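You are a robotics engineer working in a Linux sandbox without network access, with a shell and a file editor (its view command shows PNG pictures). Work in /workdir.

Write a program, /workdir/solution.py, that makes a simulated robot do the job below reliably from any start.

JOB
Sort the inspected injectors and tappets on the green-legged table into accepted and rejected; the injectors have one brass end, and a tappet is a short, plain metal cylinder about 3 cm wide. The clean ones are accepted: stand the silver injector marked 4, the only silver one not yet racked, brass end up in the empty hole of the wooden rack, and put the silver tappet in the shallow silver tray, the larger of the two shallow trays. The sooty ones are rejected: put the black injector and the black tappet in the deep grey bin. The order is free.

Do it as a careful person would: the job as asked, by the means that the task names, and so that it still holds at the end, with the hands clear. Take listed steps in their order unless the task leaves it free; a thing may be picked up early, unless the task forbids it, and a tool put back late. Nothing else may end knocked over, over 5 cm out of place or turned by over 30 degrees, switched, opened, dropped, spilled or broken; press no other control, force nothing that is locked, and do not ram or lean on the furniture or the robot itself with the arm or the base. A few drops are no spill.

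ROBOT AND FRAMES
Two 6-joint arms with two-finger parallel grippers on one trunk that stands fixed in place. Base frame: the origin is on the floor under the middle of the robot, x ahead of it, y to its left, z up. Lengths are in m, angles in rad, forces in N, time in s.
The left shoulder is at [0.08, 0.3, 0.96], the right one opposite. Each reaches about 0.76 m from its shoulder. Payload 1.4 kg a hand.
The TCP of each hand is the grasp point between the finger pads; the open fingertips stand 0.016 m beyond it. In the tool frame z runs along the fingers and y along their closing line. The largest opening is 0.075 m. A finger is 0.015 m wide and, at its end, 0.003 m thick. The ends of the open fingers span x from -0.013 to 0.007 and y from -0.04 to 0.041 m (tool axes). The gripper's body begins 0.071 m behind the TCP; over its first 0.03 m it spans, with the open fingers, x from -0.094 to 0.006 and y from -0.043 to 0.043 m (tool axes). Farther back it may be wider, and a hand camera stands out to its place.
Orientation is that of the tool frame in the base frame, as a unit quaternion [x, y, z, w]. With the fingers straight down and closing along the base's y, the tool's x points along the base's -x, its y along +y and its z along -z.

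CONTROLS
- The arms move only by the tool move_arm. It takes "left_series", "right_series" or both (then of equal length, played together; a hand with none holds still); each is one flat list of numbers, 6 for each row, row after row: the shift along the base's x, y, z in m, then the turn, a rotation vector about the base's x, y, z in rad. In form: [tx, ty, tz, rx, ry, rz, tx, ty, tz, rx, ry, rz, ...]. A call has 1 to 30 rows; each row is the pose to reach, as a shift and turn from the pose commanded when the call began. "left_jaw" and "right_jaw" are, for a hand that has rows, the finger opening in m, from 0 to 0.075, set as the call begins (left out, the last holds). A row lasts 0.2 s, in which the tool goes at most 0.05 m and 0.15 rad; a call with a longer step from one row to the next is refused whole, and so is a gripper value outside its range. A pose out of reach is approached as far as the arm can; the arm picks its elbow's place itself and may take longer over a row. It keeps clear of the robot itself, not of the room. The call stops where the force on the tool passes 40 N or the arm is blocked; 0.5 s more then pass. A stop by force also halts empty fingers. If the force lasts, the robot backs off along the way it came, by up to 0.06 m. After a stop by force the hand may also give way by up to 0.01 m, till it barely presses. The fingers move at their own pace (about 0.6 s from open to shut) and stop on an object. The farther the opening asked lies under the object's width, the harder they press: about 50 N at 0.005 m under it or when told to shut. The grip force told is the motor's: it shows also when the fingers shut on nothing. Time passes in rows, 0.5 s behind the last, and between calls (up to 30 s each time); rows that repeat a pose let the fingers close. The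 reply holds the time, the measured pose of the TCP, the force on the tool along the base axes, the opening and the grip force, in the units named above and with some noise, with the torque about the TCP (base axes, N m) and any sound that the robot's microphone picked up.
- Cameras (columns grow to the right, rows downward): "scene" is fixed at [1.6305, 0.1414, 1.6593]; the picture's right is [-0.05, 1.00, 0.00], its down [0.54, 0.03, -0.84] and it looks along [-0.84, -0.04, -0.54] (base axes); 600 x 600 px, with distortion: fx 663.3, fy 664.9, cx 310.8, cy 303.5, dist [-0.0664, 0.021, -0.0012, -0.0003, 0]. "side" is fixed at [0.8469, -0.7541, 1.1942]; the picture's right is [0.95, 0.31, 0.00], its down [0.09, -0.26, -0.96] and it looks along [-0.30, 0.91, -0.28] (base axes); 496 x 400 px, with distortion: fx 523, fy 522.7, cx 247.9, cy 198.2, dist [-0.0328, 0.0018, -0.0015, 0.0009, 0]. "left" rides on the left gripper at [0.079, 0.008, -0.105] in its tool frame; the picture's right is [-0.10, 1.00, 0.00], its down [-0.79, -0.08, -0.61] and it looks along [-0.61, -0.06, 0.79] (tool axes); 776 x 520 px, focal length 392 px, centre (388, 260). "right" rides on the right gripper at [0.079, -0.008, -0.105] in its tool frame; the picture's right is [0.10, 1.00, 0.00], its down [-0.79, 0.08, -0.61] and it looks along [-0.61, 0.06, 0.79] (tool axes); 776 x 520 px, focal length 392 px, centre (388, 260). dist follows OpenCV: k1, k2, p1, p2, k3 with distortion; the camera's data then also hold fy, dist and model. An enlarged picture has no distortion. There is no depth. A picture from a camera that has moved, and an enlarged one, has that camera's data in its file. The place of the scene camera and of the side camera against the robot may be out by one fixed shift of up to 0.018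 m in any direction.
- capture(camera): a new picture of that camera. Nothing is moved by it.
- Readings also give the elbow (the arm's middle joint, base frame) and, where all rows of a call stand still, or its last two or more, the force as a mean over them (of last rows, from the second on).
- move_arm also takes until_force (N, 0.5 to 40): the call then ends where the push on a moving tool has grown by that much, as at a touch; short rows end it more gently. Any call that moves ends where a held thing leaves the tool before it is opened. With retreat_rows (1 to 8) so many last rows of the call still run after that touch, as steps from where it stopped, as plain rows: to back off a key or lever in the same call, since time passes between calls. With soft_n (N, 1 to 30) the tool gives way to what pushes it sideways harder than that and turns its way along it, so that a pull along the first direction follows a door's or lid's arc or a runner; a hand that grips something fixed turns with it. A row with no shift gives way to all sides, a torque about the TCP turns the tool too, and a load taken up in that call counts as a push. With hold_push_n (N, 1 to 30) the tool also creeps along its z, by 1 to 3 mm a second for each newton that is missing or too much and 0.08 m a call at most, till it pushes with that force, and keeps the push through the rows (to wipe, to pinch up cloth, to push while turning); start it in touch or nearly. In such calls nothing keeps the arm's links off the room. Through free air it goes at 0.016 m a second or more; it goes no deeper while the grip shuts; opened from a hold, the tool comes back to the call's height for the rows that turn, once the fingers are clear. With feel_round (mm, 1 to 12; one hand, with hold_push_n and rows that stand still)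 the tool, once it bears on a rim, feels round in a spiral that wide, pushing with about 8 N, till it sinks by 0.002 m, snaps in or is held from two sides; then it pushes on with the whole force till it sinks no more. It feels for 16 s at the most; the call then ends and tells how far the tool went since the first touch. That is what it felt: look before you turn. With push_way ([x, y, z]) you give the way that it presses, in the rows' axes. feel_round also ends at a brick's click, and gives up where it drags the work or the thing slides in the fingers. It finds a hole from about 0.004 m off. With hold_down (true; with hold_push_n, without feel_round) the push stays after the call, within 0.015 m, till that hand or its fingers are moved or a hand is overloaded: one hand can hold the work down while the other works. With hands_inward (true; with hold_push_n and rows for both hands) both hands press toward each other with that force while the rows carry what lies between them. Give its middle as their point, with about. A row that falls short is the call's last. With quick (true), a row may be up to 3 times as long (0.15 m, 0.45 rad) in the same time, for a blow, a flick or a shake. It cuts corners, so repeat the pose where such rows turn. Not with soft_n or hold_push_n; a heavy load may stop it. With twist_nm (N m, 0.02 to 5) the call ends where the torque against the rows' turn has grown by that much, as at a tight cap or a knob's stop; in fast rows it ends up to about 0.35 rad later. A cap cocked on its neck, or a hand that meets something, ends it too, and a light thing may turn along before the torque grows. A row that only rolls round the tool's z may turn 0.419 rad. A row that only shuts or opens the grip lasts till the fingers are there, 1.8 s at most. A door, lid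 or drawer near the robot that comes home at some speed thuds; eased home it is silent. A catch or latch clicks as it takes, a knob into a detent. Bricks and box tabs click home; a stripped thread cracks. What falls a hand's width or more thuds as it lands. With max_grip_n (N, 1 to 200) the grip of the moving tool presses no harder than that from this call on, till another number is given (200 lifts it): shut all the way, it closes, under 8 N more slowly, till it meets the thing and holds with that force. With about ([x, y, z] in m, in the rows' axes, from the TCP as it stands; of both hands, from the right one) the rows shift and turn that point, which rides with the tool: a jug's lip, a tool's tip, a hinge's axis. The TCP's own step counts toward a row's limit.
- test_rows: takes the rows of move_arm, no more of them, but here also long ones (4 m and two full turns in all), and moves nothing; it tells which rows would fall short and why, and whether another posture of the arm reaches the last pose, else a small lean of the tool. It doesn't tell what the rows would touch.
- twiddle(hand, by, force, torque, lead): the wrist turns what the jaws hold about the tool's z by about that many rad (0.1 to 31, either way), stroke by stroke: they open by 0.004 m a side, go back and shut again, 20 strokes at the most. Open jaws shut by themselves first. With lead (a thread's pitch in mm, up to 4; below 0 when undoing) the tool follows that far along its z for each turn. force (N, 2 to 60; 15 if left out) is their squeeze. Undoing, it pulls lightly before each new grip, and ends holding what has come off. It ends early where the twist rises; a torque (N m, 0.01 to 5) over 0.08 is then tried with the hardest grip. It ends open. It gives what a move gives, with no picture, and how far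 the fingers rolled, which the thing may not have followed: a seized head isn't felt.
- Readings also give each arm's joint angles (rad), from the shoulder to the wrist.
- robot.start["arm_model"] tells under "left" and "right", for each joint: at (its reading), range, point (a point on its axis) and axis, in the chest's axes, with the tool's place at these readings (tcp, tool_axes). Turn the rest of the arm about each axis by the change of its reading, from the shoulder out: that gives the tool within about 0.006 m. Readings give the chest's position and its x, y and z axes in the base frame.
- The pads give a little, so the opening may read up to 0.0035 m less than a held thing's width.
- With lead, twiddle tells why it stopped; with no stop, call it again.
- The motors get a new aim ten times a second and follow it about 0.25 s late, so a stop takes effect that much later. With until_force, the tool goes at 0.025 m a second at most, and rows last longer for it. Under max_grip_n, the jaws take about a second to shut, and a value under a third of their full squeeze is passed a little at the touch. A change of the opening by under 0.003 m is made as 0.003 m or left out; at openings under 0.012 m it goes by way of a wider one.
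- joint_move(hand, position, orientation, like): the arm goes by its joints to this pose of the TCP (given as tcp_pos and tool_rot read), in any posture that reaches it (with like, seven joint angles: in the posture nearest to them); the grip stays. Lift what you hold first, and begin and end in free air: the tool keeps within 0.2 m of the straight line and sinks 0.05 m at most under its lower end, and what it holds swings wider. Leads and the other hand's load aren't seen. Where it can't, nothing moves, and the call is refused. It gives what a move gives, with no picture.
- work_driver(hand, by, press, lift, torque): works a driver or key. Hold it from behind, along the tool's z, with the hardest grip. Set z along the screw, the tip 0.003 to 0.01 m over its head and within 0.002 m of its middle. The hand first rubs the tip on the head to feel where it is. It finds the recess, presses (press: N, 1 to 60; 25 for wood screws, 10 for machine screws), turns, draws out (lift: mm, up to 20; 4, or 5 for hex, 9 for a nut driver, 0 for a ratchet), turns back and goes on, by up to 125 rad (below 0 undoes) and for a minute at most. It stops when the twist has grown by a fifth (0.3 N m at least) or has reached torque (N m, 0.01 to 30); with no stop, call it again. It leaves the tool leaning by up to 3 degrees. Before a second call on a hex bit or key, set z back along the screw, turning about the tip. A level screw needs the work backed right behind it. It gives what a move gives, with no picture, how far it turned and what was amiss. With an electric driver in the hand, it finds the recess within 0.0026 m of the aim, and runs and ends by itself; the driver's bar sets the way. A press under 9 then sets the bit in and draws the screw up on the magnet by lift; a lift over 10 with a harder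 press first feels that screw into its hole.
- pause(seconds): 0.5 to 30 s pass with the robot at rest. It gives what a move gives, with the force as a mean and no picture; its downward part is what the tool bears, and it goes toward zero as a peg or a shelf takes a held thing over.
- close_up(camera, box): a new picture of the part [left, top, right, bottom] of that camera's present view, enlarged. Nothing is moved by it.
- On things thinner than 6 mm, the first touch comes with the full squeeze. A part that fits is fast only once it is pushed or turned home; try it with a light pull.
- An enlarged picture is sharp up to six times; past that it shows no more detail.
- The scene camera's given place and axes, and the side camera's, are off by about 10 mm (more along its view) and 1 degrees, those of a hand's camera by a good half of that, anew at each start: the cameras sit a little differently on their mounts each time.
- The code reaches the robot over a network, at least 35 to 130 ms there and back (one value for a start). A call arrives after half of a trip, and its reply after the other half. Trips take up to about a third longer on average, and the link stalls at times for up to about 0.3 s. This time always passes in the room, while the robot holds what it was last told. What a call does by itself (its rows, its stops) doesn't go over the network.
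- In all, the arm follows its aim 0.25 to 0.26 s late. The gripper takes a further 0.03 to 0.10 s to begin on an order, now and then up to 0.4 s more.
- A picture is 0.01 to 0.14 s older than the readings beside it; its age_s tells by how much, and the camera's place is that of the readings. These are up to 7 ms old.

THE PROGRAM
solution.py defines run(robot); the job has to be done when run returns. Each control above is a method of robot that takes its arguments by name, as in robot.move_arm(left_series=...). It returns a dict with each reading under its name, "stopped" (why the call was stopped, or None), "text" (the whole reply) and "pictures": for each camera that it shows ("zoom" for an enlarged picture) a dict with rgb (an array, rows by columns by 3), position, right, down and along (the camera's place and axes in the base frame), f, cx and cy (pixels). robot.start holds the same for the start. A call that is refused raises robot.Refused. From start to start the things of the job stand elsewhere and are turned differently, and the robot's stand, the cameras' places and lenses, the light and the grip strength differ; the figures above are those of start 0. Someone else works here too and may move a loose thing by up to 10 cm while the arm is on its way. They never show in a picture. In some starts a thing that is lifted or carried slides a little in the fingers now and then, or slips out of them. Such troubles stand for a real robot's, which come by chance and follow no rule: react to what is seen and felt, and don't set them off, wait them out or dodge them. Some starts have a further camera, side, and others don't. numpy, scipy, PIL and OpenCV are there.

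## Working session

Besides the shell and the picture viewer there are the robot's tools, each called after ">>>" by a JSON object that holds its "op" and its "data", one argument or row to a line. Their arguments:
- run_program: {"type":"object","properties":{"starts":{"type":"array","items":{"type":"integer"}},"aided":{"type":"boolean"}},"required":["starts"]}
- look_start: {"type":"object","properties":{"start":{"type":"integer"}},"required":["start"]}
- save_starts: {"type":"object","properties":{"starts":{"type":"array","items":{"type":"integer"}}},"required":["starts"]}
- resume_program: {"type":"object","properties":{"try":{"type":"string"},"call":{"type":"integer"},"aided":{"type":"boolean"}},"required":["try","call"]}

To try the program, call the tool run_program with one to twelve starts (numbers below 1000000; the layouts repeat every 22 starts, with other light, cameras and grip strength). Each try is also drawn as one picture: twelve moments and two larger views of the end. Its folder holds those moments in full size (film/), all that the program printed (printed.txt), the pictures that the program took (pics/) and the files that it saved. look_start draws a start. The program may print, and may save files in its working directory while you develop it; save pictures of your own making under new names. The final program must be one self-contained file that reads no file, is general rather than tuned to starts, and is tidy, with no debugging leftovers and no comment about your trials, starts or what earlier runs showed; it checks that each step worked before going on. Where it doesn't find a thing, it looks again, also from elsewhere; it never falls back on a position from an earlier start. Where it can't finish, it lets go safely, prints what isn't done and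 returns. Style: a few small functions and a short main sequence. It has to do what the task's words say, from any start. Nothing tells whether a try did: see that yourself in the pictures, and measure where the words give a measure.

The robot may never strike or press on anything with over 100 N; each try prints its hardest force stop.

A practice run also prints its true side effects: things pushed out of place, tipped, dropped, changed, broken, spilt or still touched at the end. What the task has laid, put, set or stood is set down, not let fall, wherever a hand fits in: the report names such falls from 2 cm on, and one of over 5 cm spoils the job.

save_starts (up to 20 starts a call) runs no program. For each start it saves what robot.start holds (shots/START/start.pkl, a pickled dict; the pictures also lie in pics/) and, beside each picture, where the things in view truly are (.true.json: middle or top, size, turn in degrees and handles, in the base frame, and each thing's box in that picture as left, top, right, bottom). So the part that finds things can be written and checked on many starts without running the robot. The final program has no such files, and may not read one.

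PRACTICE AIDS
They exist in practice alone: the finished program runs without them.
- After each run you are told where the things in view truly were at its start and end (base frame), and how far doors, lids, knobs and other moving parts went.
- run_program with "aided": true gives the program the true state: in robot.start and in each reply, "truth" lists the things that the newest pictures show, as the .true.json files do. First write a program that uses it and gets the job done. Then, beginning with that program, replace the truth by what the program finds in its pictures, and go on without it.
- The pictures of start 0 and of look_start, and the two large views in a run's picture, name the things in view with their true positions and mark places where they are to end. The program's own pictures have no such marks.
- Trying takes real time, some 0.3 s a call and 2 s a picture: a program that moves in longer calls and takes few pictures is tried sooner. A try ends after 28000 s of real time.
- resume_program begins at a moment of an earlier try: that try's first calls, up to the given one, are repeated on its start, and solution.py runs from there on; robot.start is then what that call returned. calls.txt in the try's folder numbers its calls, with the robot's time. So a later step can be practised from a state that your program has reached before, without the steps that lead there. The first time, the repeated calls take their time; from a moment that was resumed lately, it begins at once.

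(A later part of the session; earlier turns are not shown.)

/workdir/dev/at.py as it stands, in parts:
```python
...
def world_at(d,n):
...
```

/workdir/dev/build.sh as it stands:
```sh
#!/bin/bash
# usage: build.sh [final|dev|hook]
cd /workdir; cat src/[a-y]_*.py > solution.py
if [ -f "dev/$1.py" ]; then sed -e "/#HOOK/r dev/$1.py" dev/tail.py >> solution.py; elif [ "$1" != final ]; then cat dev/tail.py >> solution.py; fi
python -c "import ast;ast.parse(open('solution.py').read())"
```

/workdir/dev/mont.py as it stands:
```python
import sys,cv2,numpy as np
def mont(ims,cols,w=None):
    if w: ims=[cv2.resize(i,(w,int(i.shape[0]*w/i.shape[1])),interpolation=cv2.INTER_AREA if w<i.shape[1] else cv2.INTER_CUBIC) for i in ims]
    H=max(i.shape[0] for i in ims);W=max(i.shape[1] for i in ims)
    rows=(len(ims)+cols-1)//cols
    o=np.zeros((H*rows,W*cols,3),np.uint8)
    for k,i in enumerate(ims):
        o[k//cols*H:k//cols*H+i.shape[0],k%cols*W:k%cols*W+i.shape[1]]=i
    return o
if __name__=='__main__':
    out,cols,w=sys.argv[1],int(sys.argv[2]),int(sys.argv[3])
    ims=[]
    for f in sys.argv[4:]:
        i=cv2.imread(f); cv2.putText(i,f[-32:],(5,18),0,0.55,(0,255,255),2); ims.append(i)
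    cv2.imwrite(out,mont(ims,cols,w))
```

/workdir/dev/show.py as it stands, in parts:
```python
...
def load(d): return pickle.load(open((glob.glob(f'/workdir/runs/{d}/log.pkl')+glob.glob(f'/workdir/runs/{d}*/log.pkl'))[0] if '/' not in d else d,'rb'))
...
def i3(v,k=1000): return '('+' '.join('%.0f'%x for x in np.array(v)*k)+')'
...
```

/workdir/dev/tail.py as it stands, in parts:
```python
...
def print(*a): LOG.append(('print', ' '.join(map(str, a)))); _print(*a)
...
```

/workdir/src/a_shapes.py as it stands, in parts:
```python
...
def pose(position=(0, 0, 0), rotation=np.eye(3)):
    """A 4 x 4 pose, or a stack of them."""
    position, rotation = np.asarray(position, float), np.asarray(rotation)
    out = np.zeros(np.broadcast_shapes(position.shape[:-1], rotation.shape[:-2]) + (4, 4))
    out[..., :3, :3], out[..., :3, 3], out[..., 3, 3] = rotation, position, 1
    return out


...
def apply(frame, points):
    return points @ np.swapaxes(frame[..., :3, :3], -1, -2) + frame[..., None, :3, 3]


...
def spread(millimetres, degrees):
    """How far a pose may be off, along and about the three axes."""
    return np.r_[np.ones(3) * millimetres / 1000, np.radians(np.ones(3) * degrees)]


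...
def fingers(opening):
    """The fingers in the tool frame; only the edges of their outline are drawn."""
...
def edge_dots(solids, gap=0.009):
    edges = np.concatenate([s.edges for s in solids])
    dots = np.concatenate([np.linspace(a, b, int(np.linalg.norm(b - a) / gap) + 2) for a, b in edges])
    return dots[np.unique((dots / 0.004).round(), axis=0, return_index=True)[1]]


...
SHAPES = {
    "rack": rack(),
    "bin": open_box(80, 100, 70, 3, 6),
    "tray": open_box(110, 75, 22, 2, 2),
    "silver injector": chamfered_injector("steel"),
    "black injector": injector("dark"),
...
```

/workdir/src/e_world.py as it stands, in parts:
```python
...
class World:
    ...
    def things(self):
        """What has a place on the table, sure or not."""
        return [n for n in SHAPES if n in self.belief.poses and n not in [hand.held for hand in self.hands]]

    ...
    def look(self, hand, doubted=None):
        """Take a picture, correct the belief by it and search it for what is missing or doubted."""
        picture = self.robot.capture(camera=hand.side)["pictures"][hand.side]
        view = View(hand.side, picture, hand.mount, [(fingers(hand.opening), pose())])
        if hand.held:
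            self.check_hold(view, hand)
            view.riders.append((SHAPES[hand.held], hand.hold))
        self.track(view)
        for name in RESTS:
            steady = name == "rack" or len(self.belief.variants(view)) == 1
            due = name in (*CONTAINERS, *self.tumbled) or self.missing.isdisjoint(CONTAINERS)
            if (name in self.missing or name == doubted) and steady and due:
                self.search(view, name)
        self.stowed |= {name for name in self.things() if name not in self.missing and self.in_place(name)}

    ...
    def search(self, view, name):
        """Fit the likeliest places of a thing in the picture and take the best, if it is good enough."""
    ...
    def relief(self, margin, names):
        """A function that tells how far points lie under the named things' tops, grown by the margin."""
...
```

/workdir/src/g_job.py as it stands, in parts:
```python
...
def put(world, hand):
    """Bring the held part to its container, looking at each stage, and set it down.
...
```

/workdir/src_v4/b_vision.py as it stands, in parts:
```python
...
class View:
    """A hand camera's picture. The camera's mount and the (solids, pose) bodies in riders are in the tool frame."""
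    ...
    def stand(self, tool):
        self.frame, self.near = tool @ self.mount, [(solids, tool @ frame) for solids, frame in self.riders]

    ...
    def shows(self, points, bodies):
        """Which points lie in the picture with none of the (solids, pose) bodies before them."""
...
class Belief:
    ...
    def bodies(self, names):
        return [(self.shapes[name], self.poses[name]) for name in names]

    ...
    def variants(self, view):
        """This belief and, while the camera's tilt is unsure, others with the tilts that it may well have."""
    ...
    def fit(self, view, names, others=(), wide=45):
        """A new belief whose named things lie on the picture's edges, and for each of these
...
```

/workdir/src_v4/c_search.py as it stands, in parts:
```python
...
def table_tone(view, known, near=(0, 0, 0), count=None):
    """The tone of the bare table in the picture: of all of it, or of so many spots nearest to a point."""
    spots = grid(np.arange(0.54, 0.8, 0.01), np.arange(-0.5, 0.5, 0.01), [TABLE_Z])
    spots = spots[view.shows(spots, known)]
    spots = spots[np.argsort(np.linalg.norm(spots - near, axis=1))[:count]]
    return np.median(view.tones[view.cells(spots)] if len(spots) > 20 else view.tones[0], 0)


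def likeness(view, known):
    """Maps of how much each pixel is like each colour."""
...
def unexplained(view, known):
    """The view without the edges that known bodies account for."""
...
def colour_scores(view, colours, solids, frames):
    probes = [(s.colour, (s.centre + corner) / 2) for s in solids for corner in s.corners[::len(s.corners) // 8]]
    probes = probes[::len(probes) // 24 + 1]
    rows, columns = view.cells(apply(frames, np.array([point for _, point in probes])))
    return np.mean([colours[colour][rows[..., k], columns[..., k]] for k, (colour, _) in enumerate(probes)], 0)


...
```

```bash
cd /workdir
cp -r src src_v5 && dev/build.sh jam && tail -25 solution.py
```

```text
    _wrap(globals(), _n, lambda r, t, w, h, name, *a, _n=_n: LOG.append(('plan', _n, h.side, name, r, t)))
_wrap(Hand, 'go', lambda r, t, h, goal, *a: LOG.append(('go', h.side, goal, h.frame)))
for _n in ('pick', 'put', 'survey', 'travel', 'lay_aside'): _wrap(globals(), _n)
_print = print
def print(*a): LOG.append(('print', ' '.join(map(str, a)))); _print(*a)
_run = run
#HOOK
_lower = lower_into_hole; _put = put; _done = []
def lower_into_hole(hand, sighted):
    a = abs(hand.robot.start['right_tcp_pos'][0]) * 1e5; bias = pose(0.0035 * np.array([np.cos(a), np.sin(a), 0])); print('TEST bias', (bias[:2, 3] * 1000).round(1))
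    _lower(hand, lambda h: bias @ sighted(h))
def put(world, hand):
    if hand.held == 'black injector' and not _done:
        _done.append(1); travel(world, hand, raised(plan_place(world, hand, hand.held, hand.hold)[1], 0.1))
        for k in range(6):
            hand.send(np.outer([1, 2, 3], np.r_[0.02 * hand.outward(hand.frame), 0.005 * (k % 2) * 0, 0, 0][[0, 1, 2, 3, 4, 5]]))
            if hand.elbow < 0.2: break
            hand.send(np.outer([1, 2], np.r_[-0.006 * hand.outward(hand.frame), 0, 0, 0]))
            if hand.elbow < 0.2: break
        print('TEST elbow', k, hand.elbow)
    _put(world, hand)
def run(robot):
    try: _run(Proxy(robot))
    except Exception: print(traceback.format_exc()[-900:])
    finally: pickle.dump(LOG, open('log.pkl', 'wb'))
```

>>> {"op": "run_program", "data": {
  "starts": [137,138,139,140,151]
}}

```text
start 137: the program ran to its end; ended at 309 s after 158 calls; force stops 0; side effects: none; picture: runs/016_start137/film.png
truly, at the start (base frame, m): diesel injector middle [0.562, -0.137, 0.902], turned 62.0 degrees; injector rack fourth hole top [0.69, -0.067, 0.855], turned -90.0 degrees; bucket tappet middle [0.58, 0.115, 0.862], turned 15.0 degrees; tappet tray middle [0.681, 0.332, 0.861], turned -65.0 degrees; sooty injector middle [0.524, -0.211, 0.864], turned 174.0 degrees; parts bin middle [0.715, -0.2, 0.885], turned -180.0 degrees; sooty tappet middle [0.627, -0.394, 0.862], turned -108.0 degrees; diesel injector middle [0.69, 0.077, 0.908], turned 180.0 degrees; diesel injector middle [0.69, 0.029, 0.908], turned -180.0 degrees; diesel injector middle [0.69, -0.019, 0.908], turned -180.0 degrees; injector rack middle [0.69, 0.005, 0.875], turned -90.0 degrees
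truly, at the end (base frame, m): diesel injector middle [0.689, -0.066, 0.908], turned 69.0 degrees; injector rack fourth hole top [0.69, -0.067, 0.855], turned -90.0 degrees; bucket tappet middle [0.675, 0.33, 0.865], turned 36.0 degrees; tappet tray middle [0.681, 0.332, 0.861], turned -65.0 degrees; sooty injector middle [0.726, -0.229, 0.866], turned -176.0 degrees; parts bin middle [0.715, -0.2, 0.885], turned 180.0 degrees; sooty tappet middle [0.715, -0.162, 0.865], turned -96.0 degrees; diesel injector middle [0.69, 0.077, 0.908], turned 180.0 degrees; diesel injector middle [0.69, 0.029, 0.908], turned 180.0 degrees; diesel injector middle [0.69, -0.019, 0.908], turned 180.0 degrees; injector rack middle [0.69, 0.005, 0.875], turned -90.0 degrees
TEST bias [-2.8  2.1]
TEST elbow 5 0.689
silver injector: in the rack
black injector: in the bin
black tappet: in the bin
silver tappet: in the tray

start 138: the program ran to its end; ended at 327 s after 172 calls; force stops 0; side effects: none; picture: runs/016_start138/film.png
truly, at the start (base frame, m): diesel injector middle [0.599, 0.009, 0.902], turned 46.0 degrees; injector rack fourth hole top [0.69, 0.033, 0.855], turned -90.0 degrees; bucket tappet middle [0.626, 0.221, 0.862], turned 90.0 degrees; tappet tray middle [0.706, 0.451, 0.861], turned 84.0 degrees; sooty injector middle [0.576, -0.233, 0.864], turned -5.0 degrees; parts bin middle [0.715, -0.1, 0.885], turned -180.0 degrees; sooty tappet middle [0.661, -0.277, 0.862], turned 90.0 degrees; diesel injector middle [0.69, 0.177, 0.908], turned 180.0 degrees; diesel injector middle [0.69, 0.129, 0.908], turned -180.0 degrees; injector rack middle [0.69, 0.105, 0.875], turned -90.0 degrees; diesel injector middle [0.69, 0.081, 0.908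], turned -180.0 degrees; m-ten bolt middle [0.83, 0.22, 0.868], turned -90.0 degrees; m-ten bolt middle [0.83, 0.175, 0.868], turned -90.0 degrees
truly, at the end (base frame, m): diesel injector middle [0.691, 0.034, 0.908], turned 60.0 degrees; injector rack fourth hole top [0.691, 0.033, 0.855], turned -90.0 degrees; bucket tappet middle [0.697, 0.446, 0.865], turned 123.0 degrees; tappet tray middle [0.706, 0.451, 0.861], turned 84.0 degrees; sooty injector middle [0.703, -0.109, 0.867], turned -6.0 degrees; parts bin middle [0.715, -0.1, 0.885], turned -180.0 degrees; sooty tappet middle [0.69, -0.079, 0.865], turned 84.0 degrees; diesel injector middle [0.69, 0.177, 0.908], turned -180.0 degrees; diesel injector middle [0.691, 0.129, 0.908], turned -180.0 degrees; diesel injector middle [0.691, 0.081, 0.908], turned -180.0 degrees; injector rack middle [0.691, 0.105, 0.875], turned -90.0 degrees; m-ten bolt middle [0.83, 0.175, 0.868], turned -90.0 degrees; m-ten bolt middle [0.83, 0.22, 0.868], turned -90.0 degrees
TEST bias [3.4 0.9]
TEST elbow 5 0.663
silver injector: in the rack
black injector: in the bin
black tappet: in the bin
silver tappet: in the tray

start 139: the program ran to its end; ended at 370 s after 185 calls; force stops 0; side effects: none; picture: runs/016_start139/film.png
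truly, at the start (base frame, m): diesel injector middle [0.504, -0.067, 0.902], turned 67.0 degrees; injector rack fourth hole top [0.69, -0.017, 0.855], turned -90.0 degrees; bucket tappet middle [0.508, 0.268, 0.862], turned 15.0 degrees; tappet tray middle [0.693, 0.324, 0.861], turned -97.0 degrees; sooty injector middle [0.518, -0.17, 0.864], turned -52.0 degrees; parts bin middle [0.715, -0.15, 0.885], turned -180.0 degrees; sooty tappet middle [0.576, -0.263, 0.862], turned -158.0 degrees; diesel injector middle [0.69, 0.127, 0.908], turned 180.0 degrees; diesel injector middle [0.69, 0.079, 0.908], turned -180.0 degrees; injector rack middle [0.69, 0.055, 0.875], turned -90.0 degrees; diesel injector middle [0.69, 0.031, 0.908], turned -180.0 degrees
truly, at the end (base frame, m): diesel injector middle [0.688, -0.016, 0.908], turned 42.0 degrees; injector rack fourth hole top [0.69, -0.017, 0.855], turned -90.0 degrees; bucket tappet middle [0.688, 0.321, 0.865], turned 7.0 degrees; tappet tray middle [0.693, 0.324, 0.861], turned -97.0 degrees; sooty injector middle [0.71, -0.163, 0.867], turned 7.0 degrees; parts bin middle [0.715, -0.15, 0.885], turned 180.0 degrees; sooty tappet middle [0.726, -0.106, 0.865], turned -147.0 degrees; diesel injector middle [0.69, 0.127, 0.908], turned 180.0 degrees; diesel injector middle [0.69, 0.079, 0.908], turned 180.0 degrees; diesel injector middle [0.69, 0.031, 0.908], turned 180.0 degrees; injector rack middle [0.69, 0.055, 0.875], turned -90.0 degrees; m-ten bolt middle [0.83, 0.17, 0.868], turned -90.0 degrees; m-ten bolt middle [0.83, 0.125, 0.868], turned -90.0 degrees
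TEST bias [-3.5  0.1]
TEST elbow 5 0.686
silver injector: in the rack
black injector: in the bin
black tappet: in the bin
silver tappet: in the tray

start 140: the program ran to its end; ended at 337 s after 171 calls; force stops 0; side effects: none; picture: runs/016_start140/film.png
truly, at the start (base frame, m): diesel injector middle [0.575, -0.03, 0.902], turned 12.0 degrees; injector rack fourth hole top [0.69, -0.017, 0.855], turned -90.0 degrees; bucket tappet middle [0.555, 0.28, 0.862], turned -32.0 degrees; tappet tray middle [0.72, 0.28, 0.861], turned -90.0 degrees; sooty injector middle [0.517, -0.101, 0.864], turned 91.0 degrees; parts bin middle [0.715, -0.15, 0.885], turned -180.0 degrees; sooty tappet middle [0.494, -0.358, 0.862], turned 1.0 degrees; diesel injector middle [0.69, 0.127, 0.908], turned 180.0 degrees; diesel injector middle [0.69, 0.079, 0.908], turned -180.0 degrees; injector rack middle [0.69, 0.055, 0.875], turned -90.0 degrees; diesel injector middle [0.69, 0.031, 0.908], turned -180.0 degrees
truly, at the end (base frame, m): diesel injector middle [0.691, -0.018, 0.908], turned 6.0 degrees; injector rack fourth hole top [0.691, -0.017, 0.855], turned -90.0 degrees; bucket tappet middle [0.7, 0.279, 0.865], turned -23.0 degrees; tappet tray middle [0.72, 0.28, 0.861], turned -90.0 degrees; sooty injector middle [0.703, -0.164, 0.867], turned -1.0 degrees; parts bin middle [0.715, -0.15, 0.885], turned 180.0 degrees; sooty tappet middle [0.717, -0.111, 0.865], turned 12.0 degrees; diesel injector middle [0.69, 0.127, 0.908], turned -180.0 degrees; diesel injector middle [0.691, 0.079, 0.908], turned -180.0 degrees; diesel injector middle [0.691, 0.031, 0.908], turned -180.0 degrees; injector rack middle [0.691, 0.055, 0.875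], turned -90.0 degrees; m-ten bolt middle [0.83, 0.17, 0.868], turned -90.0 degrees; m-ten bolt middle [0.83, 0.125, 0.868], turned -90.0 degrees
TEST bias [ 2.2 -2.7]
the black injector is not where it was
TEST elbow 5 0.634
silver injector: in the rack
black injector: in the bin
black tappet: in the bin
silver tappet: in the tray

start 151: the program ran to its end; ended at 433 s after 235 calls; force stops 0; side effects: none; picture: runs/016_start151/film.png
truly, at the start (base frame, m): diesel injector middle [0.642, -0.096, 0.902], turned 47.0 degrees; injector rack fourth hole top [0.74, -0.067, 0.855], turned -90.0 degrees; bucket tappet middle [0.659, 0.257, 0.862], turned 147.0 degrees; tappet tray middle [0.77, 0.23, 0.861], turned -90.0 degrees; sooty injector middle [0.592, -0.245, 0.864], turned -169.0 degrees; parts bin middle [0.765, -0.2, 0.885], turned -180.0 degrees; sooty tappet middle [0.627, -0.348, 0.862], turned 155.0 degrees; diesel injector middle [0.74, 0.077, 0.908], turned 180.0 degrees; diesel injector middle [0.74, 0.029, 0.908], turned -180.0 degrees; diesel injector middle [0.74, -0.019, 0.908], turned -180.0 degrees
truly, at the end (base frame, m): diesel injector middle [0.743, -0.067, 0.908], turned 20.0 degrees; injector rack fourth hole top [0.743, -0.067, 0.855], turned -89.0 degrees; bucket tappet middle [0.734, 0.259, 0.865], turned 146.0 degrees; tappet tray middle [0.77, 0.23, 0.861], turned -90.0 degrees; sooty injector middle [0.775, -0.206, 0.866], turned -176.0 degrees; parts bin middle [0.765, -0.2, 0.885], turned -180.0 degrees; sooty tappet middle [0.728, -0.255, 0.865], turned 45.0 degrees; diesel injector middle [0.741, 0.077, 0.908], turned -179.0 degrees; diesel injector middle [0.742, 0.029, 0.908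], turned -179.0 degrees; diesel injector middle [0.742, -0.019, 0.908], turned -179.0 degrees; injector rack middle [0.742, 0.005, 0.875], turned -89.0 degrees
TEST bias [2.8 2. ]
the silver injector has slid in the fingers
TEST bias [2.8 2. ]
TEST elbow 5 0.653
silver injector: in the rack
black injector: in the bin
NOT DONE: black tappet into the bin (not found)
silver tappet: in the tray
```

```bash
cd /workdir/dev && python show.py 016_start151 s | cut -c1-170
```

```text
3 r (452 -157 1103) d(0 0 0) 0.0  MISS SI
6 l (454 159 1117) d(-7 -0 6) 1.4 ra63/461 bi59/479 tr69/456 BI70/84 ST69/134 BT87/33 
6    plan_place r SI 6.3 (744 -63 925) 0,76,0
6    plan_pick r SI 10.5 (646 -95 919) 18,74,0
6    plan_place r BI 14.6 (769 -220 894) 16,62,8
6    plan_pick r BI 15.3 (580 -249 867) 12,47,0
6    plan_place r BT 13.8 (770 -167 899) 5,64,2
6    plan_pick r BT 16.3 (634 -348 868) 3,47,0
6    plan_place l ST 2.1 (729 267 878) 4,53,0
6    plan_pick l ST 2.4 (657 262 868) -2,47,0
7 == pick ['left', 'silver tappet']
8   jaw 0.054 -> 0.0541 0.0 
10 l (583 267 952) d(3 3 -2) 1.2 ra68/584 bi68/60 tr77/625 ST61/192 
12 l (626 263 902) d(3 3 -1) 0.7 ra66/449 bi68/22 tr79/715 ST60/222 
14 l (651 257 881) d(0 1 -0) 0.1 ra65/200 tr75/760 ST63/257 
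16 l (668 256 869) d(-0 -0 -0) 0.0 ra68/103 tr68/797 ST60/318 
18   jaw 0.0 -> 0.0299 54.7 
21 l (664 255 895) d(-1 -1 -1) 0.2 ra64/271 tr73/866 hold(3.4 -0.0 2.4) a-132.7 m57,58,58/303 
21 == put ['left']
21    plan_place l ST 3.8 (735 257 881) -2,55,1
21    plan_place l ST 2.9 (737 279 881) -2,55,0
24 l (736 255 961) d(-1 -2 0) 0.4 tr71/417 hold(3.8 0.1 0.4) a-134.7 m52,55,56/302 
26 l (739 255 924) d(1 -0 0) 0.3 tr68/855 hold(4.1 0.1 0.2) a-134.0 m57,61,59/292 
28   jaw 0.04 -> 0.0398 0.1 
32 l (678 274 956) d(-2 3 2) 0.7 ra62/275 bi42/13 tr67/767 ST59/218 
32    plan_place r SI 6.8 (743 -68 925) 6,72,-1
32    plan_pick r SI 8.0 (644 -98 919) 17,72,0
32    plan_place r BI 11.0 (773 -236 896) 5,63,1
32    plan_pick r BI 11.8 (575 -251 868) 9,47,-1
32    plan_place r BT 12.4 (766 -209 897) -5,63,0
32    plan_pick r BT 14.6 (627 -352 867) 0,47,0
34 == pick ['right', 'silver injector']
35   jaw 0.062 -> 0.0621 0.0 
37 r (554 -126 963) d(-0 1 -4) 0.8 ra50/588 bi69/468 tr61/357 SI56/279 ST53/54 
39 r (589 -116 935) d(0 1 -0) 0.1 ra55/588 bi52/351 tr61/300 SI67/348 ST64/40 
41 r (620 -108 927) d(-0 -1 1) 0.2 ra58/628 bi56/412 tr63/245 SI67/426 ST66/42 
43 r (640 -101 919) d(1 -1 -0) 0.1 ra59/658 bi58/495 tr57/232 SI65/518 ST60/31 
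44   jaw 0.0 -> 0.0297 55.1 
48 r (641 -101 948) d(-0 -0 -2) 0.3 ra59/769 bi65/231 tr64/223 ST45/42 hold(0.5 0.1 -1.2) a-107.5 m55,62,45/495 
48 == put ['right']
48    plan_place r SI 5.5 (740 -71 925) 8,72,0
48    plan_place r SI 5.7 (739 -71 925) 6,72,0
51 PRINT TEST bias [2.8 2. ]
52 r (739 -70 1001) d(-1 2 -0) 0.2 ra49/327 hold(0.1 0.1 -1.2) a-102.4 m40,64,43/489 
54 r (743 -69 985) d(0 -1 0) 0.5 ra50/475 bi59/229 hold(0.1 0.1 -1.2) a-102.4 m65,66,43/470 
57 r (743 -70 954) d(0 -0 -0) 0.2 ra55/792 bi54/417 hold(0.1 0.1 -1.2) a-102.3 m67,69,43/429 
58 r (743 -70 954) d(0 0 0) 0.0 ra55/789 bi55/416 hold(0.1 0.1 -1.2) a-102.3 m68,69,44/429 
66 r (745 -70 944) d(-0 -0 0) 0.1 ra46/783 bi46/621 hold(0.1 0.1 -1.2) a-102.3 m67,67,34/341 
70 r (745 -70 950) d(0 -2 -1) 0.2 ra54/787 bi57/485 hold(0.1 0.1 -1.2) a-102.3 m69,70,42/420 
77 r (748 -68 944) d(1 -1 1) 0.1 ra47/781 bi45/643 hold(0.1 0.1 -1.0) a-99.9 m55,68,36/332 
77 PRINT the silver injector has slid in the fingers
77 == put ['right']
77    plan_place r SI 10.4 (741 -72 925) -6,77,0
77    plan_place r SI 5.9 (739 -71 925) 0,76,-1
79 PRINT TEST bias [2.8 2. ]
80 r (742 -70 1007) d(0 2 -0) 0.1 ra65/136 hold(0.1 0.1 -1.0) a-99.9 m69,70,43/476 
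82 r (739 -69 980) d(-5 4 -2) 0.5 ra19/393 bi65/341 hold(0.1 0.1 -1.0) a-99.9 m66,66,42/475 
85 r (744 -68 957) d(-0 1 -0) 0.1 ra60/772 bi47/330 hold(0.1 0.1 -1.0) a-99.9 m66,66,42/443 
90 r (744 -71 950) d(0 -1 -0) 0.1 ra56/691 bi41/402 hold(0.1 0.1 -1.0) a-99.9 m66,67,42/424 
96 r (748 -71 944) d(1 -1 2) 0.2 ra46/685 bi41/507 hold(0.1 0.1 -1.1) a-99.8 m64,64,41/337 
101 r (745 -68 953) d(-2 1 -2) 0.2 ra57/695 bi43/374 hold(0.0 0.1 -1.1) a-99.8 m66,65,42/433 
110 r (750 -68 945) d(1 1 2) 0.2 ra47/689 bi43/495 hold(0.0 0.1 -1.1) a-99.8 m65,64,40/336 
114 r (741 -73 955) d(0 -2 0) 0.4 ra59/733 bi43/365 hold(0.0 0.1 -1.1) a-99.8 m67,67,43/434 
119   jaw 0.04 -> 0.0405 0.1 
126 r (701 -101 989) d(2 -3 2) 0.5 ra51/446 bi60/433 tr49/148 SI59/233 ST40/43 
126    plan_place r BI 9.0 (767 -241 896) -2,61,0
126    plan_pick r BI 9.6 (568 -253 868) 10,46,0
126    plan_place r BT 10.0 (764 -194 894) 2,62,2
126    plan_pick r BT 11.9 (619 -354 867) 0,47,0
126 == pick ['right', 'black injector']
127   jaw 0.048 -> 0.0483 0.0 
130 r (497 -265 961) d(1 1 4) 0.3 ra57/427 bi56/517 tr73/227 SI42/103 BI42/139 ST62/64 BT80/124 
132 r (531 -262 905) d(1 -2 1) 0.2 ra58/475 bi52/347 tr64/173 SI14/32 BI63/132 ST72/27 BT71/141 
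134 r (556 -255 884) d(-0 0 -0) 0.1 ra63/418 bi56/312 tr59/152 SI27/22 BI67/149 BT61/166 
136 r (572 -253 868) d(-0 -0 0) 0.1 ra67/360 bi56/264 tr52/125 BI60/136 BT65/190 
137   jaw 0.0 -> 0.0299 55.0 
141 r (596 -250 899) d(-1 2 -1) 0.2 ra65/526 bi56/507 tr77/47 SI50/73 BT62/217 hold(3.7 0.0 2.9) a141.2 m59,64,37/134 
141    plan_place r BI 10.2 (757 -230 891) 7,58,4
144   !! right hand out of reach, approached as far as the arm can row 2 (row 2: the arm is stretched; short by 0.017 m and 0.0 rad)
146   !! right hand out of reach, approached as far as the arm can row 1 (row 1: the arm is stretched; short by 0.007 m and 0.0 rad)
148   !! right hand out of reach, approached as far as the arm can row 1 (row 1: the arm is stretched; short by 0.009 m and 0.0 rad)
150   !! right hand out of reach, approached as far as the arm can row 1 (row 1: the arm is stretched; short by 0.008 m and 0.0 rad)
152   !! right hand out of reach, approached as far as the arm can row 1 (row 1: the arm is stretched; short by 0.007 m and 0.0 rad)
154   !! right hand out of reach, approached as far as the arm can row 1 (row 1: the arm is stretched; short by 0.009 m and 0.0 rad)
155 PRINT TEST elbow 5 0.653
155 == put ['right']
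155    plan_place r BI 10.2 (757 -230 891) 7,58,4
155    plan_place r BI 8.1 (765 -227 894) 0,60,0
159 r (758 -234 964) d(1 -1 -3) 0.2 bi64/969 hold(3.7 0.0 2.9) a141.2 m62,65,33/136 
162 r (756 -230 925) d(-0 0 0) 0.1 bi88/175 hold(3.7 0.0 2.9) a141.2 m0,0,0/0 
164   jaw 0.04 -> 0.04 0.0 
169 r (737 -248 967) d(-2 2 0) 0.1 bi50/754 BI20/193 MISS BI
171 r (718 -255 967) d(-0 -3 3) 0.3 ra40/21 bi58/796 SI58/70 BI20/100 MISS BI
173 r (736 -254 962) d(-1 -2 -1) 0.1 bi45/830 BI41/189 
173    plan_place r BT 11.0 (762 -179 896) 12,63,5
173    plan_pick r BT 12.9 (618 -354 868) 55,27,179
173 == pick ['right', 'black tappet']
174   jaw 0.054 -> 0.0541 0.0 
178 r (592 -391 978) d(1 1 1) 0.5 bi51/149 BT76/121 
180 r (600 -374 917) d(-4 1 -1) 0.9 bi40/72 BT82/121 
182 r (613 -362 890) d(-0 1 -0) 0.2 bi41/145 BT83/160 
184 r (618 -355 869) d(1 -0 0) 0.2 bi41/162 BT63/202 
185   jaw 0.0 -> 0.0294 54.6 
188 r (615 -355 895) d(-4 2 -1) 1.4 bi33/242 hold(-3.6 0.1 6.5) a149.0 m63,68,77/189 
188 == put ['right']
188    plan_place r BT 12.9 (757 -179 897) 0,63,0
192 r (766 -248 967) d(4 -2 -1) 1.1 bi66/766 hold(-5.2 0.1 6.7) a148.1 m28,71,72/157 
194 r (764 -246 926) d(1 -1 -0) 0.4 bi85/135 hold(-5.2 0.1 6.7) a148.1 m0,0,0/0 
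196   jaw 0.04 -> 0.04 0.1 
200 r (732 -260 960) d(2 1 -0) 0.2 bi51/939 BI22/158 BT8/134 MISS BT
202 r (717 -266 981) d(0 -3 1) 0.4 bi59/880 BI23/110 BT6/101 MISS BT
204 r (734 -262 966) d(-0 2 1) 0.1 bi52/842 BI25/159 BT11/140 MISS BT
208 r (460 -159 1114) d(-0 1 -0) 0.6 ra61/437 bi64/516 tr70/378 SI48/92 BI21/32 ST60/89 BT20/38 MISS BT
209 l (458 155 1115) d(-2 -2 1) 0.5 ra67/454 bi61/492 tr70/471 SI51/91 BI19/31 ST65/109 BT25/28 MISS BT
210 r (460 -159 1114) d(-0 0 -0) 0.0 ra60/432 bi62/518 tr71/376 SI51/95 BI25/32 ST56/89 BT17/39 MISS BT
211 l (458 155 1115) d(-0 -0 0) 0.0 ra65/454 bi62/486 tr72/468 SI50/90 BI18/32 ST64/110 BT19/29 MISS BT
213 r (398 -209 1088) d(1 1 0) 0.3 ra56/366 bi56/324 tr72/372 BI29/19 ST50/84 BT6/29 MISS BT
215 l (397 209 1087) d(0 -0 0) 0.3 ra65/352 bi64/452 tr81/355 SI44/87 BI17/23 ST46/53 BT6/25 MISS BT
216 r (398 -208 1088) d(-0 0 0) 0.0 ra56/366 bi56/324 tr72/374 BI24/19 ST50/85 BT9/29 MISS BT
217 l (397 209 1087) d(-0 0 -0) 0.0 ra65/353 bi62/451 tr79/357 SI50/89 BI6/21 ST50/53 BT5/25 MISS BT
219 r (463 -360 1093) d(-0 -0 1) 0.1 ra55/360 bi66/600 SI53/109 BI11/28 BT24/40 MISS BT
221 l (462 361 1091) d(2 1 1) 0.5 ra62/436 bi66/25 tr78/506 ST55/99 MISS BT
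222 r (463 -360 1093) d(0 0 0) 0.0 ra56/360 bi65/599 SI47/111 BI21/25 BT26/41 MISS BT
223 l (462 361 1091) d(-0 -0 0) 0.0 ra62/436 bi65/24 tr78/507 ST56/101 MISS BT
225 r (381 -110 1058) d(1 -0 -1) 0.4 ra61/305 bi55/323 tr72/216 SI44/88 BI13/20 ST47/66 BT7/30 MISS BT
227 l (379 110 1060) d(-2 -1 -2) 0.5 ra59/358 bi57/296 tr79/333 BI18/11 ST59/79 BT22/16 MISS BT
228 r (381 -110 1057) d(-0 0 -0) 0.0 ra59/305 bi54/322 tr72/216 SI47/90 BI8/19 ST48/66 BT18/29 MISS BT
229 l (379 110 1060) d(-0 -0 -0) 0.0 ra59/357 bi57/296 tr79/332 BI19/12 ST62/79 BT24/19 MISS BT
231 r (457 -160 1116) d(-2 1 1) 0.5 ra62/426 bi61/512 tr69/369 SI49/94 BI20/32 ST60/86 BT10/39 MISS BT
233 l (459 157 1109) d(-0 -2 1) 0.3 ra65/455 bi63/492 tr73/462 SI53/91 BI22/31 ST66/105 BT21/27 MISS BT
234 r (457 -160 1116) d(-0 -0 0) 0.0 ra61/428 bi62/513 tr68/369 SI55/93 BI21/32 ST57/86 BT18/41 MISS BT
235 l (459 157 1109) d(0 -0 -0) 0.0 ra64/457 bi61/493 tr73/462 SI49/90 BI15/32 ST63/109 BT25/31 MISS BT
235 PRINT silver injector: in the rack
235 PRINT black injector: in the bin
235 PRINT NOT DONE: black tappet into the bin (not found)
235 PRINT silver tappet: in the tray
```

```bash
cd /workdir/dev && python show.py 016_start151 p 2 776 194 200 202 204 && cat at.py rp.py | head -80
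```

```text
"world_at(run, n): the world as logged after look n"
from show import *
def world_at(d,n):
    LOG=load(d); st=dict(LOG[0][1]); st['pictures']={c:{**p,'rgb':cv2.imdecode(p['png'],1)} for c,p in st['pics'].items()}
    class R:
        start=st
        def capture(s,camera): return {'pictures':{camera:s.pic}}
    W=World(R()); L=looks(LOG); l=[x for x in L if x['n']==n][0]; W.robot.pic=l['pic']
    W.belief.poses,W.belief.cov,W.missing,W.stowed=dict(l['poses']),l['cov'].copy(),set(l['missing']),set(l['stowed'])
    for h in W.hands:
        rs=[e[4] for e in LOG if e[0]=='robot' and e[1]<=n and e[2]=='move_arm' and h.side+'_series' in e[3]]
        h.reading,h.opening,_=h.parse(rs[-1])
    h=[h for h in W.hands if h.side==l['side']][0]; h.held,h.hold=l['held'],l['hold']
    return W,h,l
"replay the estimator on a logged run: rp.py RUN lo hi"
from show import *
import lib
def replay(d,lo=0,hi=9999,verbose=True,each=None):
    LOG=load(d); st=dict(LOG[0][1]); s=int(sorted(glob.glob(f'/workdir/runs/{d}*'))[0].split('start')[-1])
    st['pictures']=dict(pickle.load(open(f'/workdir/shots/{s}/start.pkl','rb'))['pictures']) if 'pics' not in st else {c:{**p,'rgb':cv2.imdecode(p['png'],1)} for c,p in st['pics'].items()}
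    class R:
        start=st
        def capture(s,camera): return {'pictures':{camera:s.pic}}
    r=R(); W=World(r); H={h.side:h for h in W.hands}; fits=[]; fit0=Belief.fit; out=[]
    def fit(b,view,names,*a,**k):
        x=fit0(b,view,names,*a,**k); fits.append(('fit',view.side,x[1],b.poses[view.side])); return x
    Belief.fit=fit; name=None
    for e in LOG:
        if e[0]=='call' and e[1]=='pick': name=e[2][2]
        if e[0]!='robot': continue
        if e[1]>hi: break
        if e[2]=='move_arm':
            h=H['left' if 'left_series' in e[3] else 'right']; jaw=e[3].get(h.side+'_jaw')
            if h.held and jaw: F=h.frame@h.hold; W.belief.put(W.lose(h),F,spread(4,8))
            h.follow(e[4])
            if h.held and h.opening<.012: W.lose(h)
            if jaw==0 and .021<h.opening<.034 and name in W.belief.poses:
                hold=np.linalg.inv(h.frame)@W[name]; h.held=name; h.hold=pose(hold[:3,3]*[1,0,1],swing(hold[:3,2],unit(hold[:3,2]*[1,0,1]))@hold[:3,:3])
        if e[2]=='capture':
            h=H[e[3]['camera']]; r.pic=dict(e[4]['pictures'][h.side]); r.pic['rgb']=cv2.imdecode(r.pic['png'],1); fits.clear(); W.look(h)
            l=dict(n=e[1],side=h.side,pic=r.pic,poses=W.belief.poses,missing=set(W.missing),held=h.held,hold=h.hold,mount=h.mount,opening=h.opening); out.append(l)
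            if verbose and e[1]>=lo: line(e[1],('look',h.side,l),fits)
            if each: each(W,h,l)
    Belief.fit=fit0
    return W,out
if __name__=='__main__':
    W,out=replay(sys.argv[1],int(sys.argv[2]),int(sys.argv[3])); print({h.side:i3(step_between(pose(),W[h.joints])) for h in W.hands},W.stowed,{AB[n]:i3(W[n][:3,3])+'%.2f'%W[n][2,2] for n in W.things()})
    if len(sys.argv)>4: L={l['n']:l for l in out}; cv2.imwrite('/workdir/out/m.png',mont([overlay(L[int(n)]) for n in sys.argv[4:]],2,600))
```

View /workdir/out/m.png

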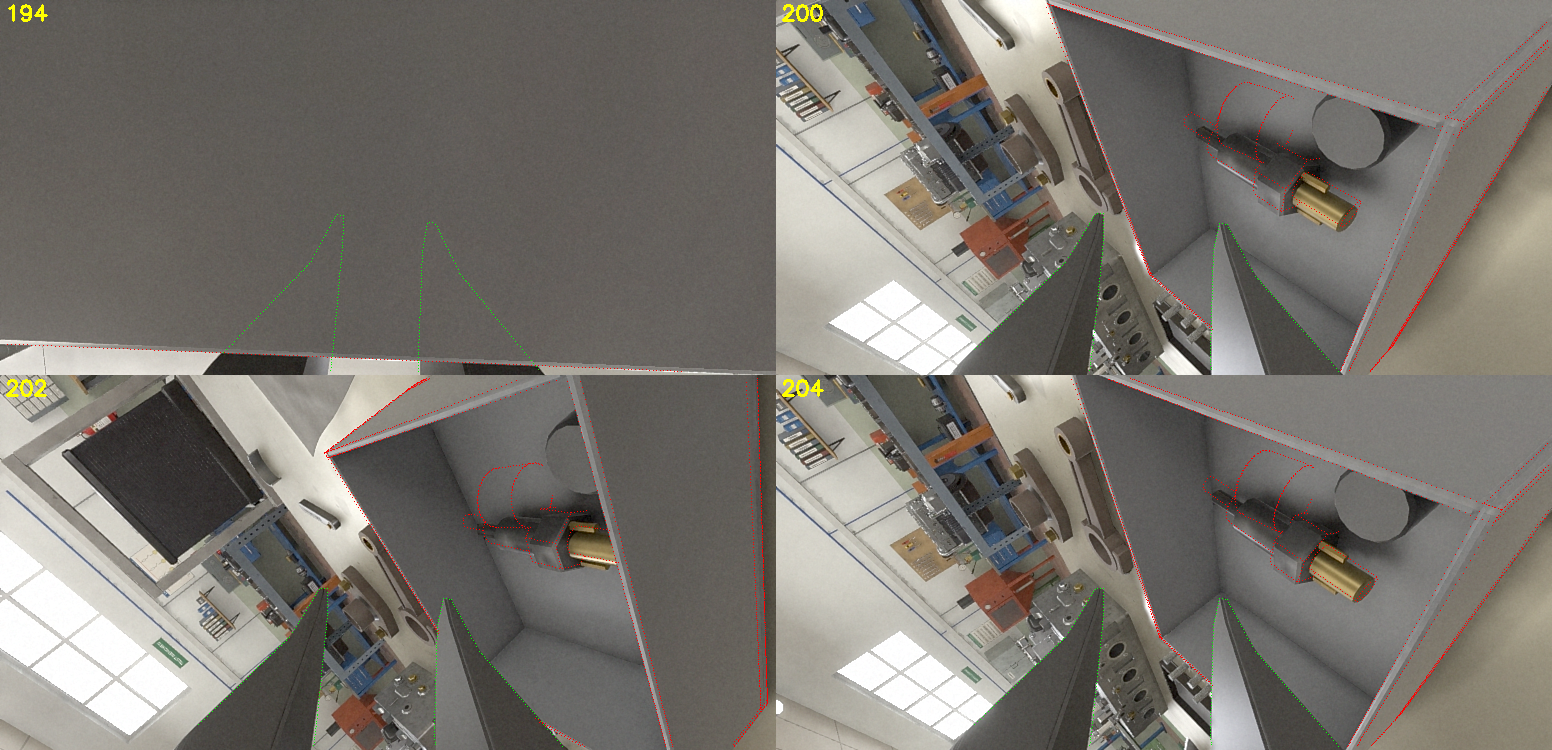

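```bash
cd /workdir/dev && cat lib.py | head -50; cat > d1.py <<'E'
from at import *
import lib
for n in (200,202,204,219):
    W,h,l=world_at('016_start151',n); name='black tappet'; W.tumbled.add(name)
    view=View(h.side,l['pic'],h.mount,[(fingers(h.opening),pose())]); view.stand(W[h.side])
    others=[k for k in W.things() if k not in W.missing and k!=name]; known=W.belief.bodies(others)
    col=likeness(view,known); print(n,'tone',table_tone(view,known), 'variants',len(W.belief.variants(view)))
    T=pose((0.728,-0.255,0.8685)); off=W['bin'][:3,3]-[0.765,-0.2,0.85]; T[:3,3]+=off; print(' off',i3(off))
    b=copy.copy(W.belief); b.put(name,T,spread((5,5,.3),(.2,.2,15))); v2=unexplained(view,known)
    b,s=b.fit(v2,[name],known,2); F=b.poses[name]; print(' true fit',s,i3(F[:3,3]),'colour',colour_scores(v2,col,SHAPES[name],F),'vis',v2.shows(apply(F,edge_dots(SHAPES[name])),known).mean(), 'taken',W.relief(0.008,others)(F[:3,3]))
    print(' search',W.search(view,name))
E
python d1.py
```

```text
import sys,pickle,glob,json,time,os
os.environ['OMP_NUM_THREADS']=os.environ['OPENBLAS_NUM_THREADS']='1'
sys.path.insert(0,'/workdir/dev')
from mont import mont
for _f in sorted(glob.glob('/workdir/src/[a-y]_*.py')): exec(compile(open(_f).read(),_f,'exec'))
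np.set_printoptions(linewidth=200,suppress=True,precision=1)
NAMES={'diesel injector':'silver injector','sooty injector':'black injector','bucket tappet':'silver tappet','sooty tappet':'black tappet','parts bin':'bin','tappet tray':'tray','injector rack':'rack'}
def truth_poses(*lists):
    o={}
    for L in lists:
      for t in L or []:
        if t['name']=='injector rack fourth hole' and 'rack' not in o: o['rack']=pose([t['top'][0],t['top'][1]+.072,.85],turn([0,0,-np.pi/2]))
        if t['name'] not in NAMES or (t['name']=='diesel injector' and t['centre'][2]>0.905): continue
        n=NAMES[t['name']];c=np.array(t['centre']);y=np.radians(t['yaw'])
        if n=='black injector':
            R=turn([0,0,y])@turn([0,np.radians(85.2),0]); o[n]=pose(np.r_[c[:2],.8627]+R[:,2]*.0165,R)
        elif n=='silver injector': o[n]=pose([c[0],c[1],.919],turn([0,0,y+np.pi/2]))
        else: o[n]=pose([c[0],c[1],.85+.0123*('tappet' in n)],turn([0,0,y]))
    return o
def draw(view,rgb,bodies,scale=1,col=(0,0,255),im=None):
    if im is None: im=cv2.resize(np.ascontiguousarray((255*(rgb[:375,:,::-1]/255)**.7).astype(np.uint8)),None,fx=scale,fy=scale,interpolation=cv2.INTER_CUBIC)
    if bodies:
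        p,_,_=view.outline(bodies,spacing=3/scale)
        for u in (view.project(p)+.5)*scale-.5: cv2.circle(im,(int(round(u[0])),int(round(u[1]))),0,col,-1)
    return im
200 tone [4.8 0.4 0.1] variants 1
 off (-5 -8 0)
 true fit {'black tappet': (np.float64(0.4564824577506262), np.int64(131))} (721 -264 869) colour 0.23067881 vis 0.6458333333333334 taken -0.868770017095694
 search 0.47
202 tone [4.8 0.2 0.1] variants 1
 off (-6 -9 0)
 true fit {'black tappet': (np.float64(0.23379991112685786), np.int64(82))} (721 -263 869) colour 0.41932368 vis 0.4375 taken -0.8687841650503332
 search 0.47
204 tone [4.7 0.4 0.1] variants 1
 off (-6 -9 0)
 true fit {'black tappet': (np.float64(0.44614149566389555), np.int64(117))} (721 -265 869) colour 0.10271209 vis 0.5729166666666666 taken -0.8687799186403227
 search 0.47
219 tone [5.  0.5 0.1] variants 1
 off (-6 -9 0)
 true fit {'black tappet': (0, 0)} (722 -264 869) colour 0.876904 vis 0.0 taken -0.868793016682943
 search 0.47
```

```bash
cd /workdir/dev && cat > d2.py <<'E'
from show import *
LOG=load('011_start13')
print({s:LOG[0][1][s+'_joint angles'] for s in('left','right')})
k=0
for e in LOG:
    if e[0]=='robot' and e[2]=='move_arm':
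        side='left' if 'left_series' in e[3] else 'right'; a=e[4][side+'_joint angles']
        if a[3]<0.5 and k<10: k+=1; print(e[1],side,a,e[4][side+'_tcp_pos'],e[4]['stopped'])
import collections
c=[]
for d in sorted(glob.glob('/workdir/runs/01[3-6]_start*')):
    L=load(d+'/log.pkl'); m=min(e[4][s+'_joint angles'][3] for e in L if e[0]=='robot' and e[2]=='move_arm' for s in('left','right') if s+'_series' in e[3]); c.append(round(m,2))
print(c)
E
python d2.py; sed -n 1,3p ../runs/011_start13/calls.txt | cut -c1-200
```

```text
{'left': [0.003, 0.466, 0.0, 1.628, 1.045, 1.564, -0.003], 'right': [-0.005, 0.466, 0.0, 1.632, 1.044, 1.567, -0.005]}
49 right [0.07, 1.103, 0.0, 0.464, 0.627, 1.464, 0.119] [0.7255, -0.2305, 0.9644] None
80 right [0.194, 1.103, 0.0, 0.473, 0.56, 1.566, 0.096] [0.7267, -0.1643, 0.9717] None
117 left [-0.082, 0.827, 0.0, 0.492, 1.358, 1.74, 0.859] [0.5785, 0.3378, 1.0275] None
161 right [0.23, 1.065, 0.0, 0.195, 1.117, 1.304, -0.513] [0.6429, -0.1391, 1.0198] None
162 right [0.253, 1.213, 0.0, 0.038, 0.97, 1.232, -0.283] [0.6712, -0.0972, 1.0109] None
163 right [0.26, 1.243, 0.0, 0.035, 0.829, 1.173, -0.209] [0.6869, -0.0755, 1.0185] None
164 right [0.26, 1.243, 0.0, 0.035, 0.829, 1.173, -0.209] [0.6869, -0.0755, 1.0185] None
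165 right [0.264, 1.26, 0.0, 0.033, 0.799, 1.173, -0.195] [0.6915, -0.0715, 1.0128] None
167 right [0.264, 1.26, 0.0, 0.033, 0.799, 1.173, -0.195] [0.6915, -0.0715, 1.0128] None
168 right [0.264, 1.26, 0.0, 0.033, 0.799, 1.173, -0.195] [0.6915, -0.0715, 1.0128] None
[0.57, 0.59, 0.49, 0.58, 0.57, 0.61, 0.66, 0.54, 0.61, 0.56, 0.6, 0.56, 0.59, 0.67, 0.39, 0.51, 0.58, 0.45, 0.53, 0.55, 0.55, 0.55, 0.53, 0.51, 0.54, 0.53, 0.6, 0.55, 0.68, 0.53, 0.29, 0.3, 0.32, 0.29, 0.26]
1 3.4 s move_arm
2 7.6 s move_arm
3 7.7 s capture
```

```bash
cd /workdir && cat > solution.py <<'E'
import numpy as np
def run(robot):
    r = robot.start
    p = np.array(r['right_tcp_pos']); print(p, r['right_joint angles'])
    out = (p - [0.06, -0.3, 0.96]) * [1, 1, 0]; out /= np.linalg.norm(out)
    q = p + 0.012 * (np.array([0, 0, 1.]) - 1.5 * out)
    try:
        r = robot.joint_move(hand='right', position=q.tolist(), orientation=list(r['right_tool_rot']), like=[-0.005, 0.466, 0.0, 1.632, 1.044, 1.567, -0.005])
        print(r['right_tcp_pos'], r['right_joint angles'], r['stopped'])
        r = robot.move_arm(right_series=np.outer([1, 2, 3], [-0.03, -0.01, 0.02, 0, 0, 0]).ravel().tolist())
        print(r['right_tcp_pos'], r['right_joint angles'], r['stopped'])
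    except robot.Refused as e:
        print('refused', e)
E
```

```text
(no output)
```

>>> {"op": "resume_program", "data": {
  "try": "runs/011_start13",
  "call": 168
}}

```text
start 13: the program ran to its end; ended at 360 s after 2 calls; force stops 0; side effects: injector is still touched; picture: runs/017_start13/film.png
truly, at the start (base frame, m): diesel injector middle [0.54, -0.071, 0.902], turned 57.0 degrees; injector rack fourth hole top [0.69, -0.067, 0.855], turned -90.0 degrees; bucket tappet middle [0.645, 0.157, 0.862], turned -10.0 degrees; tappet tray middle [0.604, 0.322, 0.861], turned 31.0 degrees; sooty injector middle [0.557, -0.164, 0.864], turned -69.0 degrees; parts bin middle [0.715, -0.2, 0.885], turned -180.0 degrees; sooty tappet middle [0.526, -0.395, 0.862], turned -99.0 degrees; diesel injector middle [0.69, 0.077, 0.908], turned 180.0 degrees; diesel injector middle [0.69, 0.029, 0.908], turned -180.0 degrees; diesel injector middle [0.69, -0.019, 0.908], turned -180.0 degrees; injector rack middle [0.69, 0.005, 0.875], turned -90.0 degrees
truly, at the end (base frame, m): diesel injector middle [0.66, -0.081, 0.975], turned -51.0 degrees; injector rack fourth hole top [0.69, -0.067, 0.855], turned -90.0 degrees; bucket tappet middle [0.603, 0.324, 0.865], turned -30.0 degrees; tappet tray middle [0.604, 0.322, 0.861], turned 31.0 degrees; sooty injector middle [0.713, -0.219, 0.867], turned -2.0 degrees; parts bin middle [0.715, -0.2, 0.885], turned 180.0 degrees; sooty tappet middle [0.722, -0.15, 0.865], turned -102.0 degrees; diesel injector middle [0.69, -0.019, 0.908], turned -180.0 degrees; diesel injector middle [0.69, 0.029, 0.908], turned -180.0 degrees; injector rack middle [0.69, 0.005, 0.875], turned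 -90.0 degrees; diesel injector middle [0.69, 0.077, 0.908], turned 180.0 degrees; spanner middle [0.84, -0.132, 0.853], turned -78.0 degrees; m-ten bolt middle [0.83, 0.075, 0.868], turned -90.0 degrees; m-ten bolt middle [0.83, 0.12, 0.868], turned -90.0 degrees; m-ten bolt middle [0.88, 0.075, 0.868], turned -90.0 degrees; m-ten bolt middle [0.88, 0.12, 0.868], turned -90.0 degrees
[ 0.6913 -0.0715  1.0127] [0.264, 1.26, 0.0, 0.033, 0.799, 1.173, -0.195]
[0.6757, -0.0786, 0.9959] [0.26, 1.257, 0.0, 0.037, 0.904, 1.173, -0.204] None
[0.6616, -0.0833, 0.9992] [0.258, 1.23, 0.0, 0.038, 0.984, 1.175, -0.211] stopped in row 3 (right hand): the arm was blocked; the commanded pose is now the measured one
```

```bash
cd /workdir && cat > solution.py <<'E'
import numpy as np
def run(robot):
    r = robot.start
    p = np.array(r['right_tcp_pos']); rot = list(r['right_tool_rot'])
    out = (p - [0.06, -0.3, 0.96]) * [1, 1, 0]; out /= np.linalg.norm(out)
    print(r.get('arm_model', {}).get('right'))
    for inward, up in ((0.018, 0.012), (0.04, 0.03), (0.08, 0.04), (0.14, 0.06)):
        q = p + [0, 0, up] - inward * out
        try:
            r = robot.joint_move(hand='right', position=q.tolist(), orientation=rot, like=[-0.005, 0.466, 0.0, 1.632, 1.044, 1.567, -0.005])
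            print(inward, q.round(3), r['right_tcp_pos'], r['right_joint angles'], r['stopped'], r['text'][:160].replace('\n', ' '))
            if r['right_joint angles'][3] > 0.3: break
        except robot.Refused as e:
            print(inward, 'refused', e)
E
```

```text
(no output)
```

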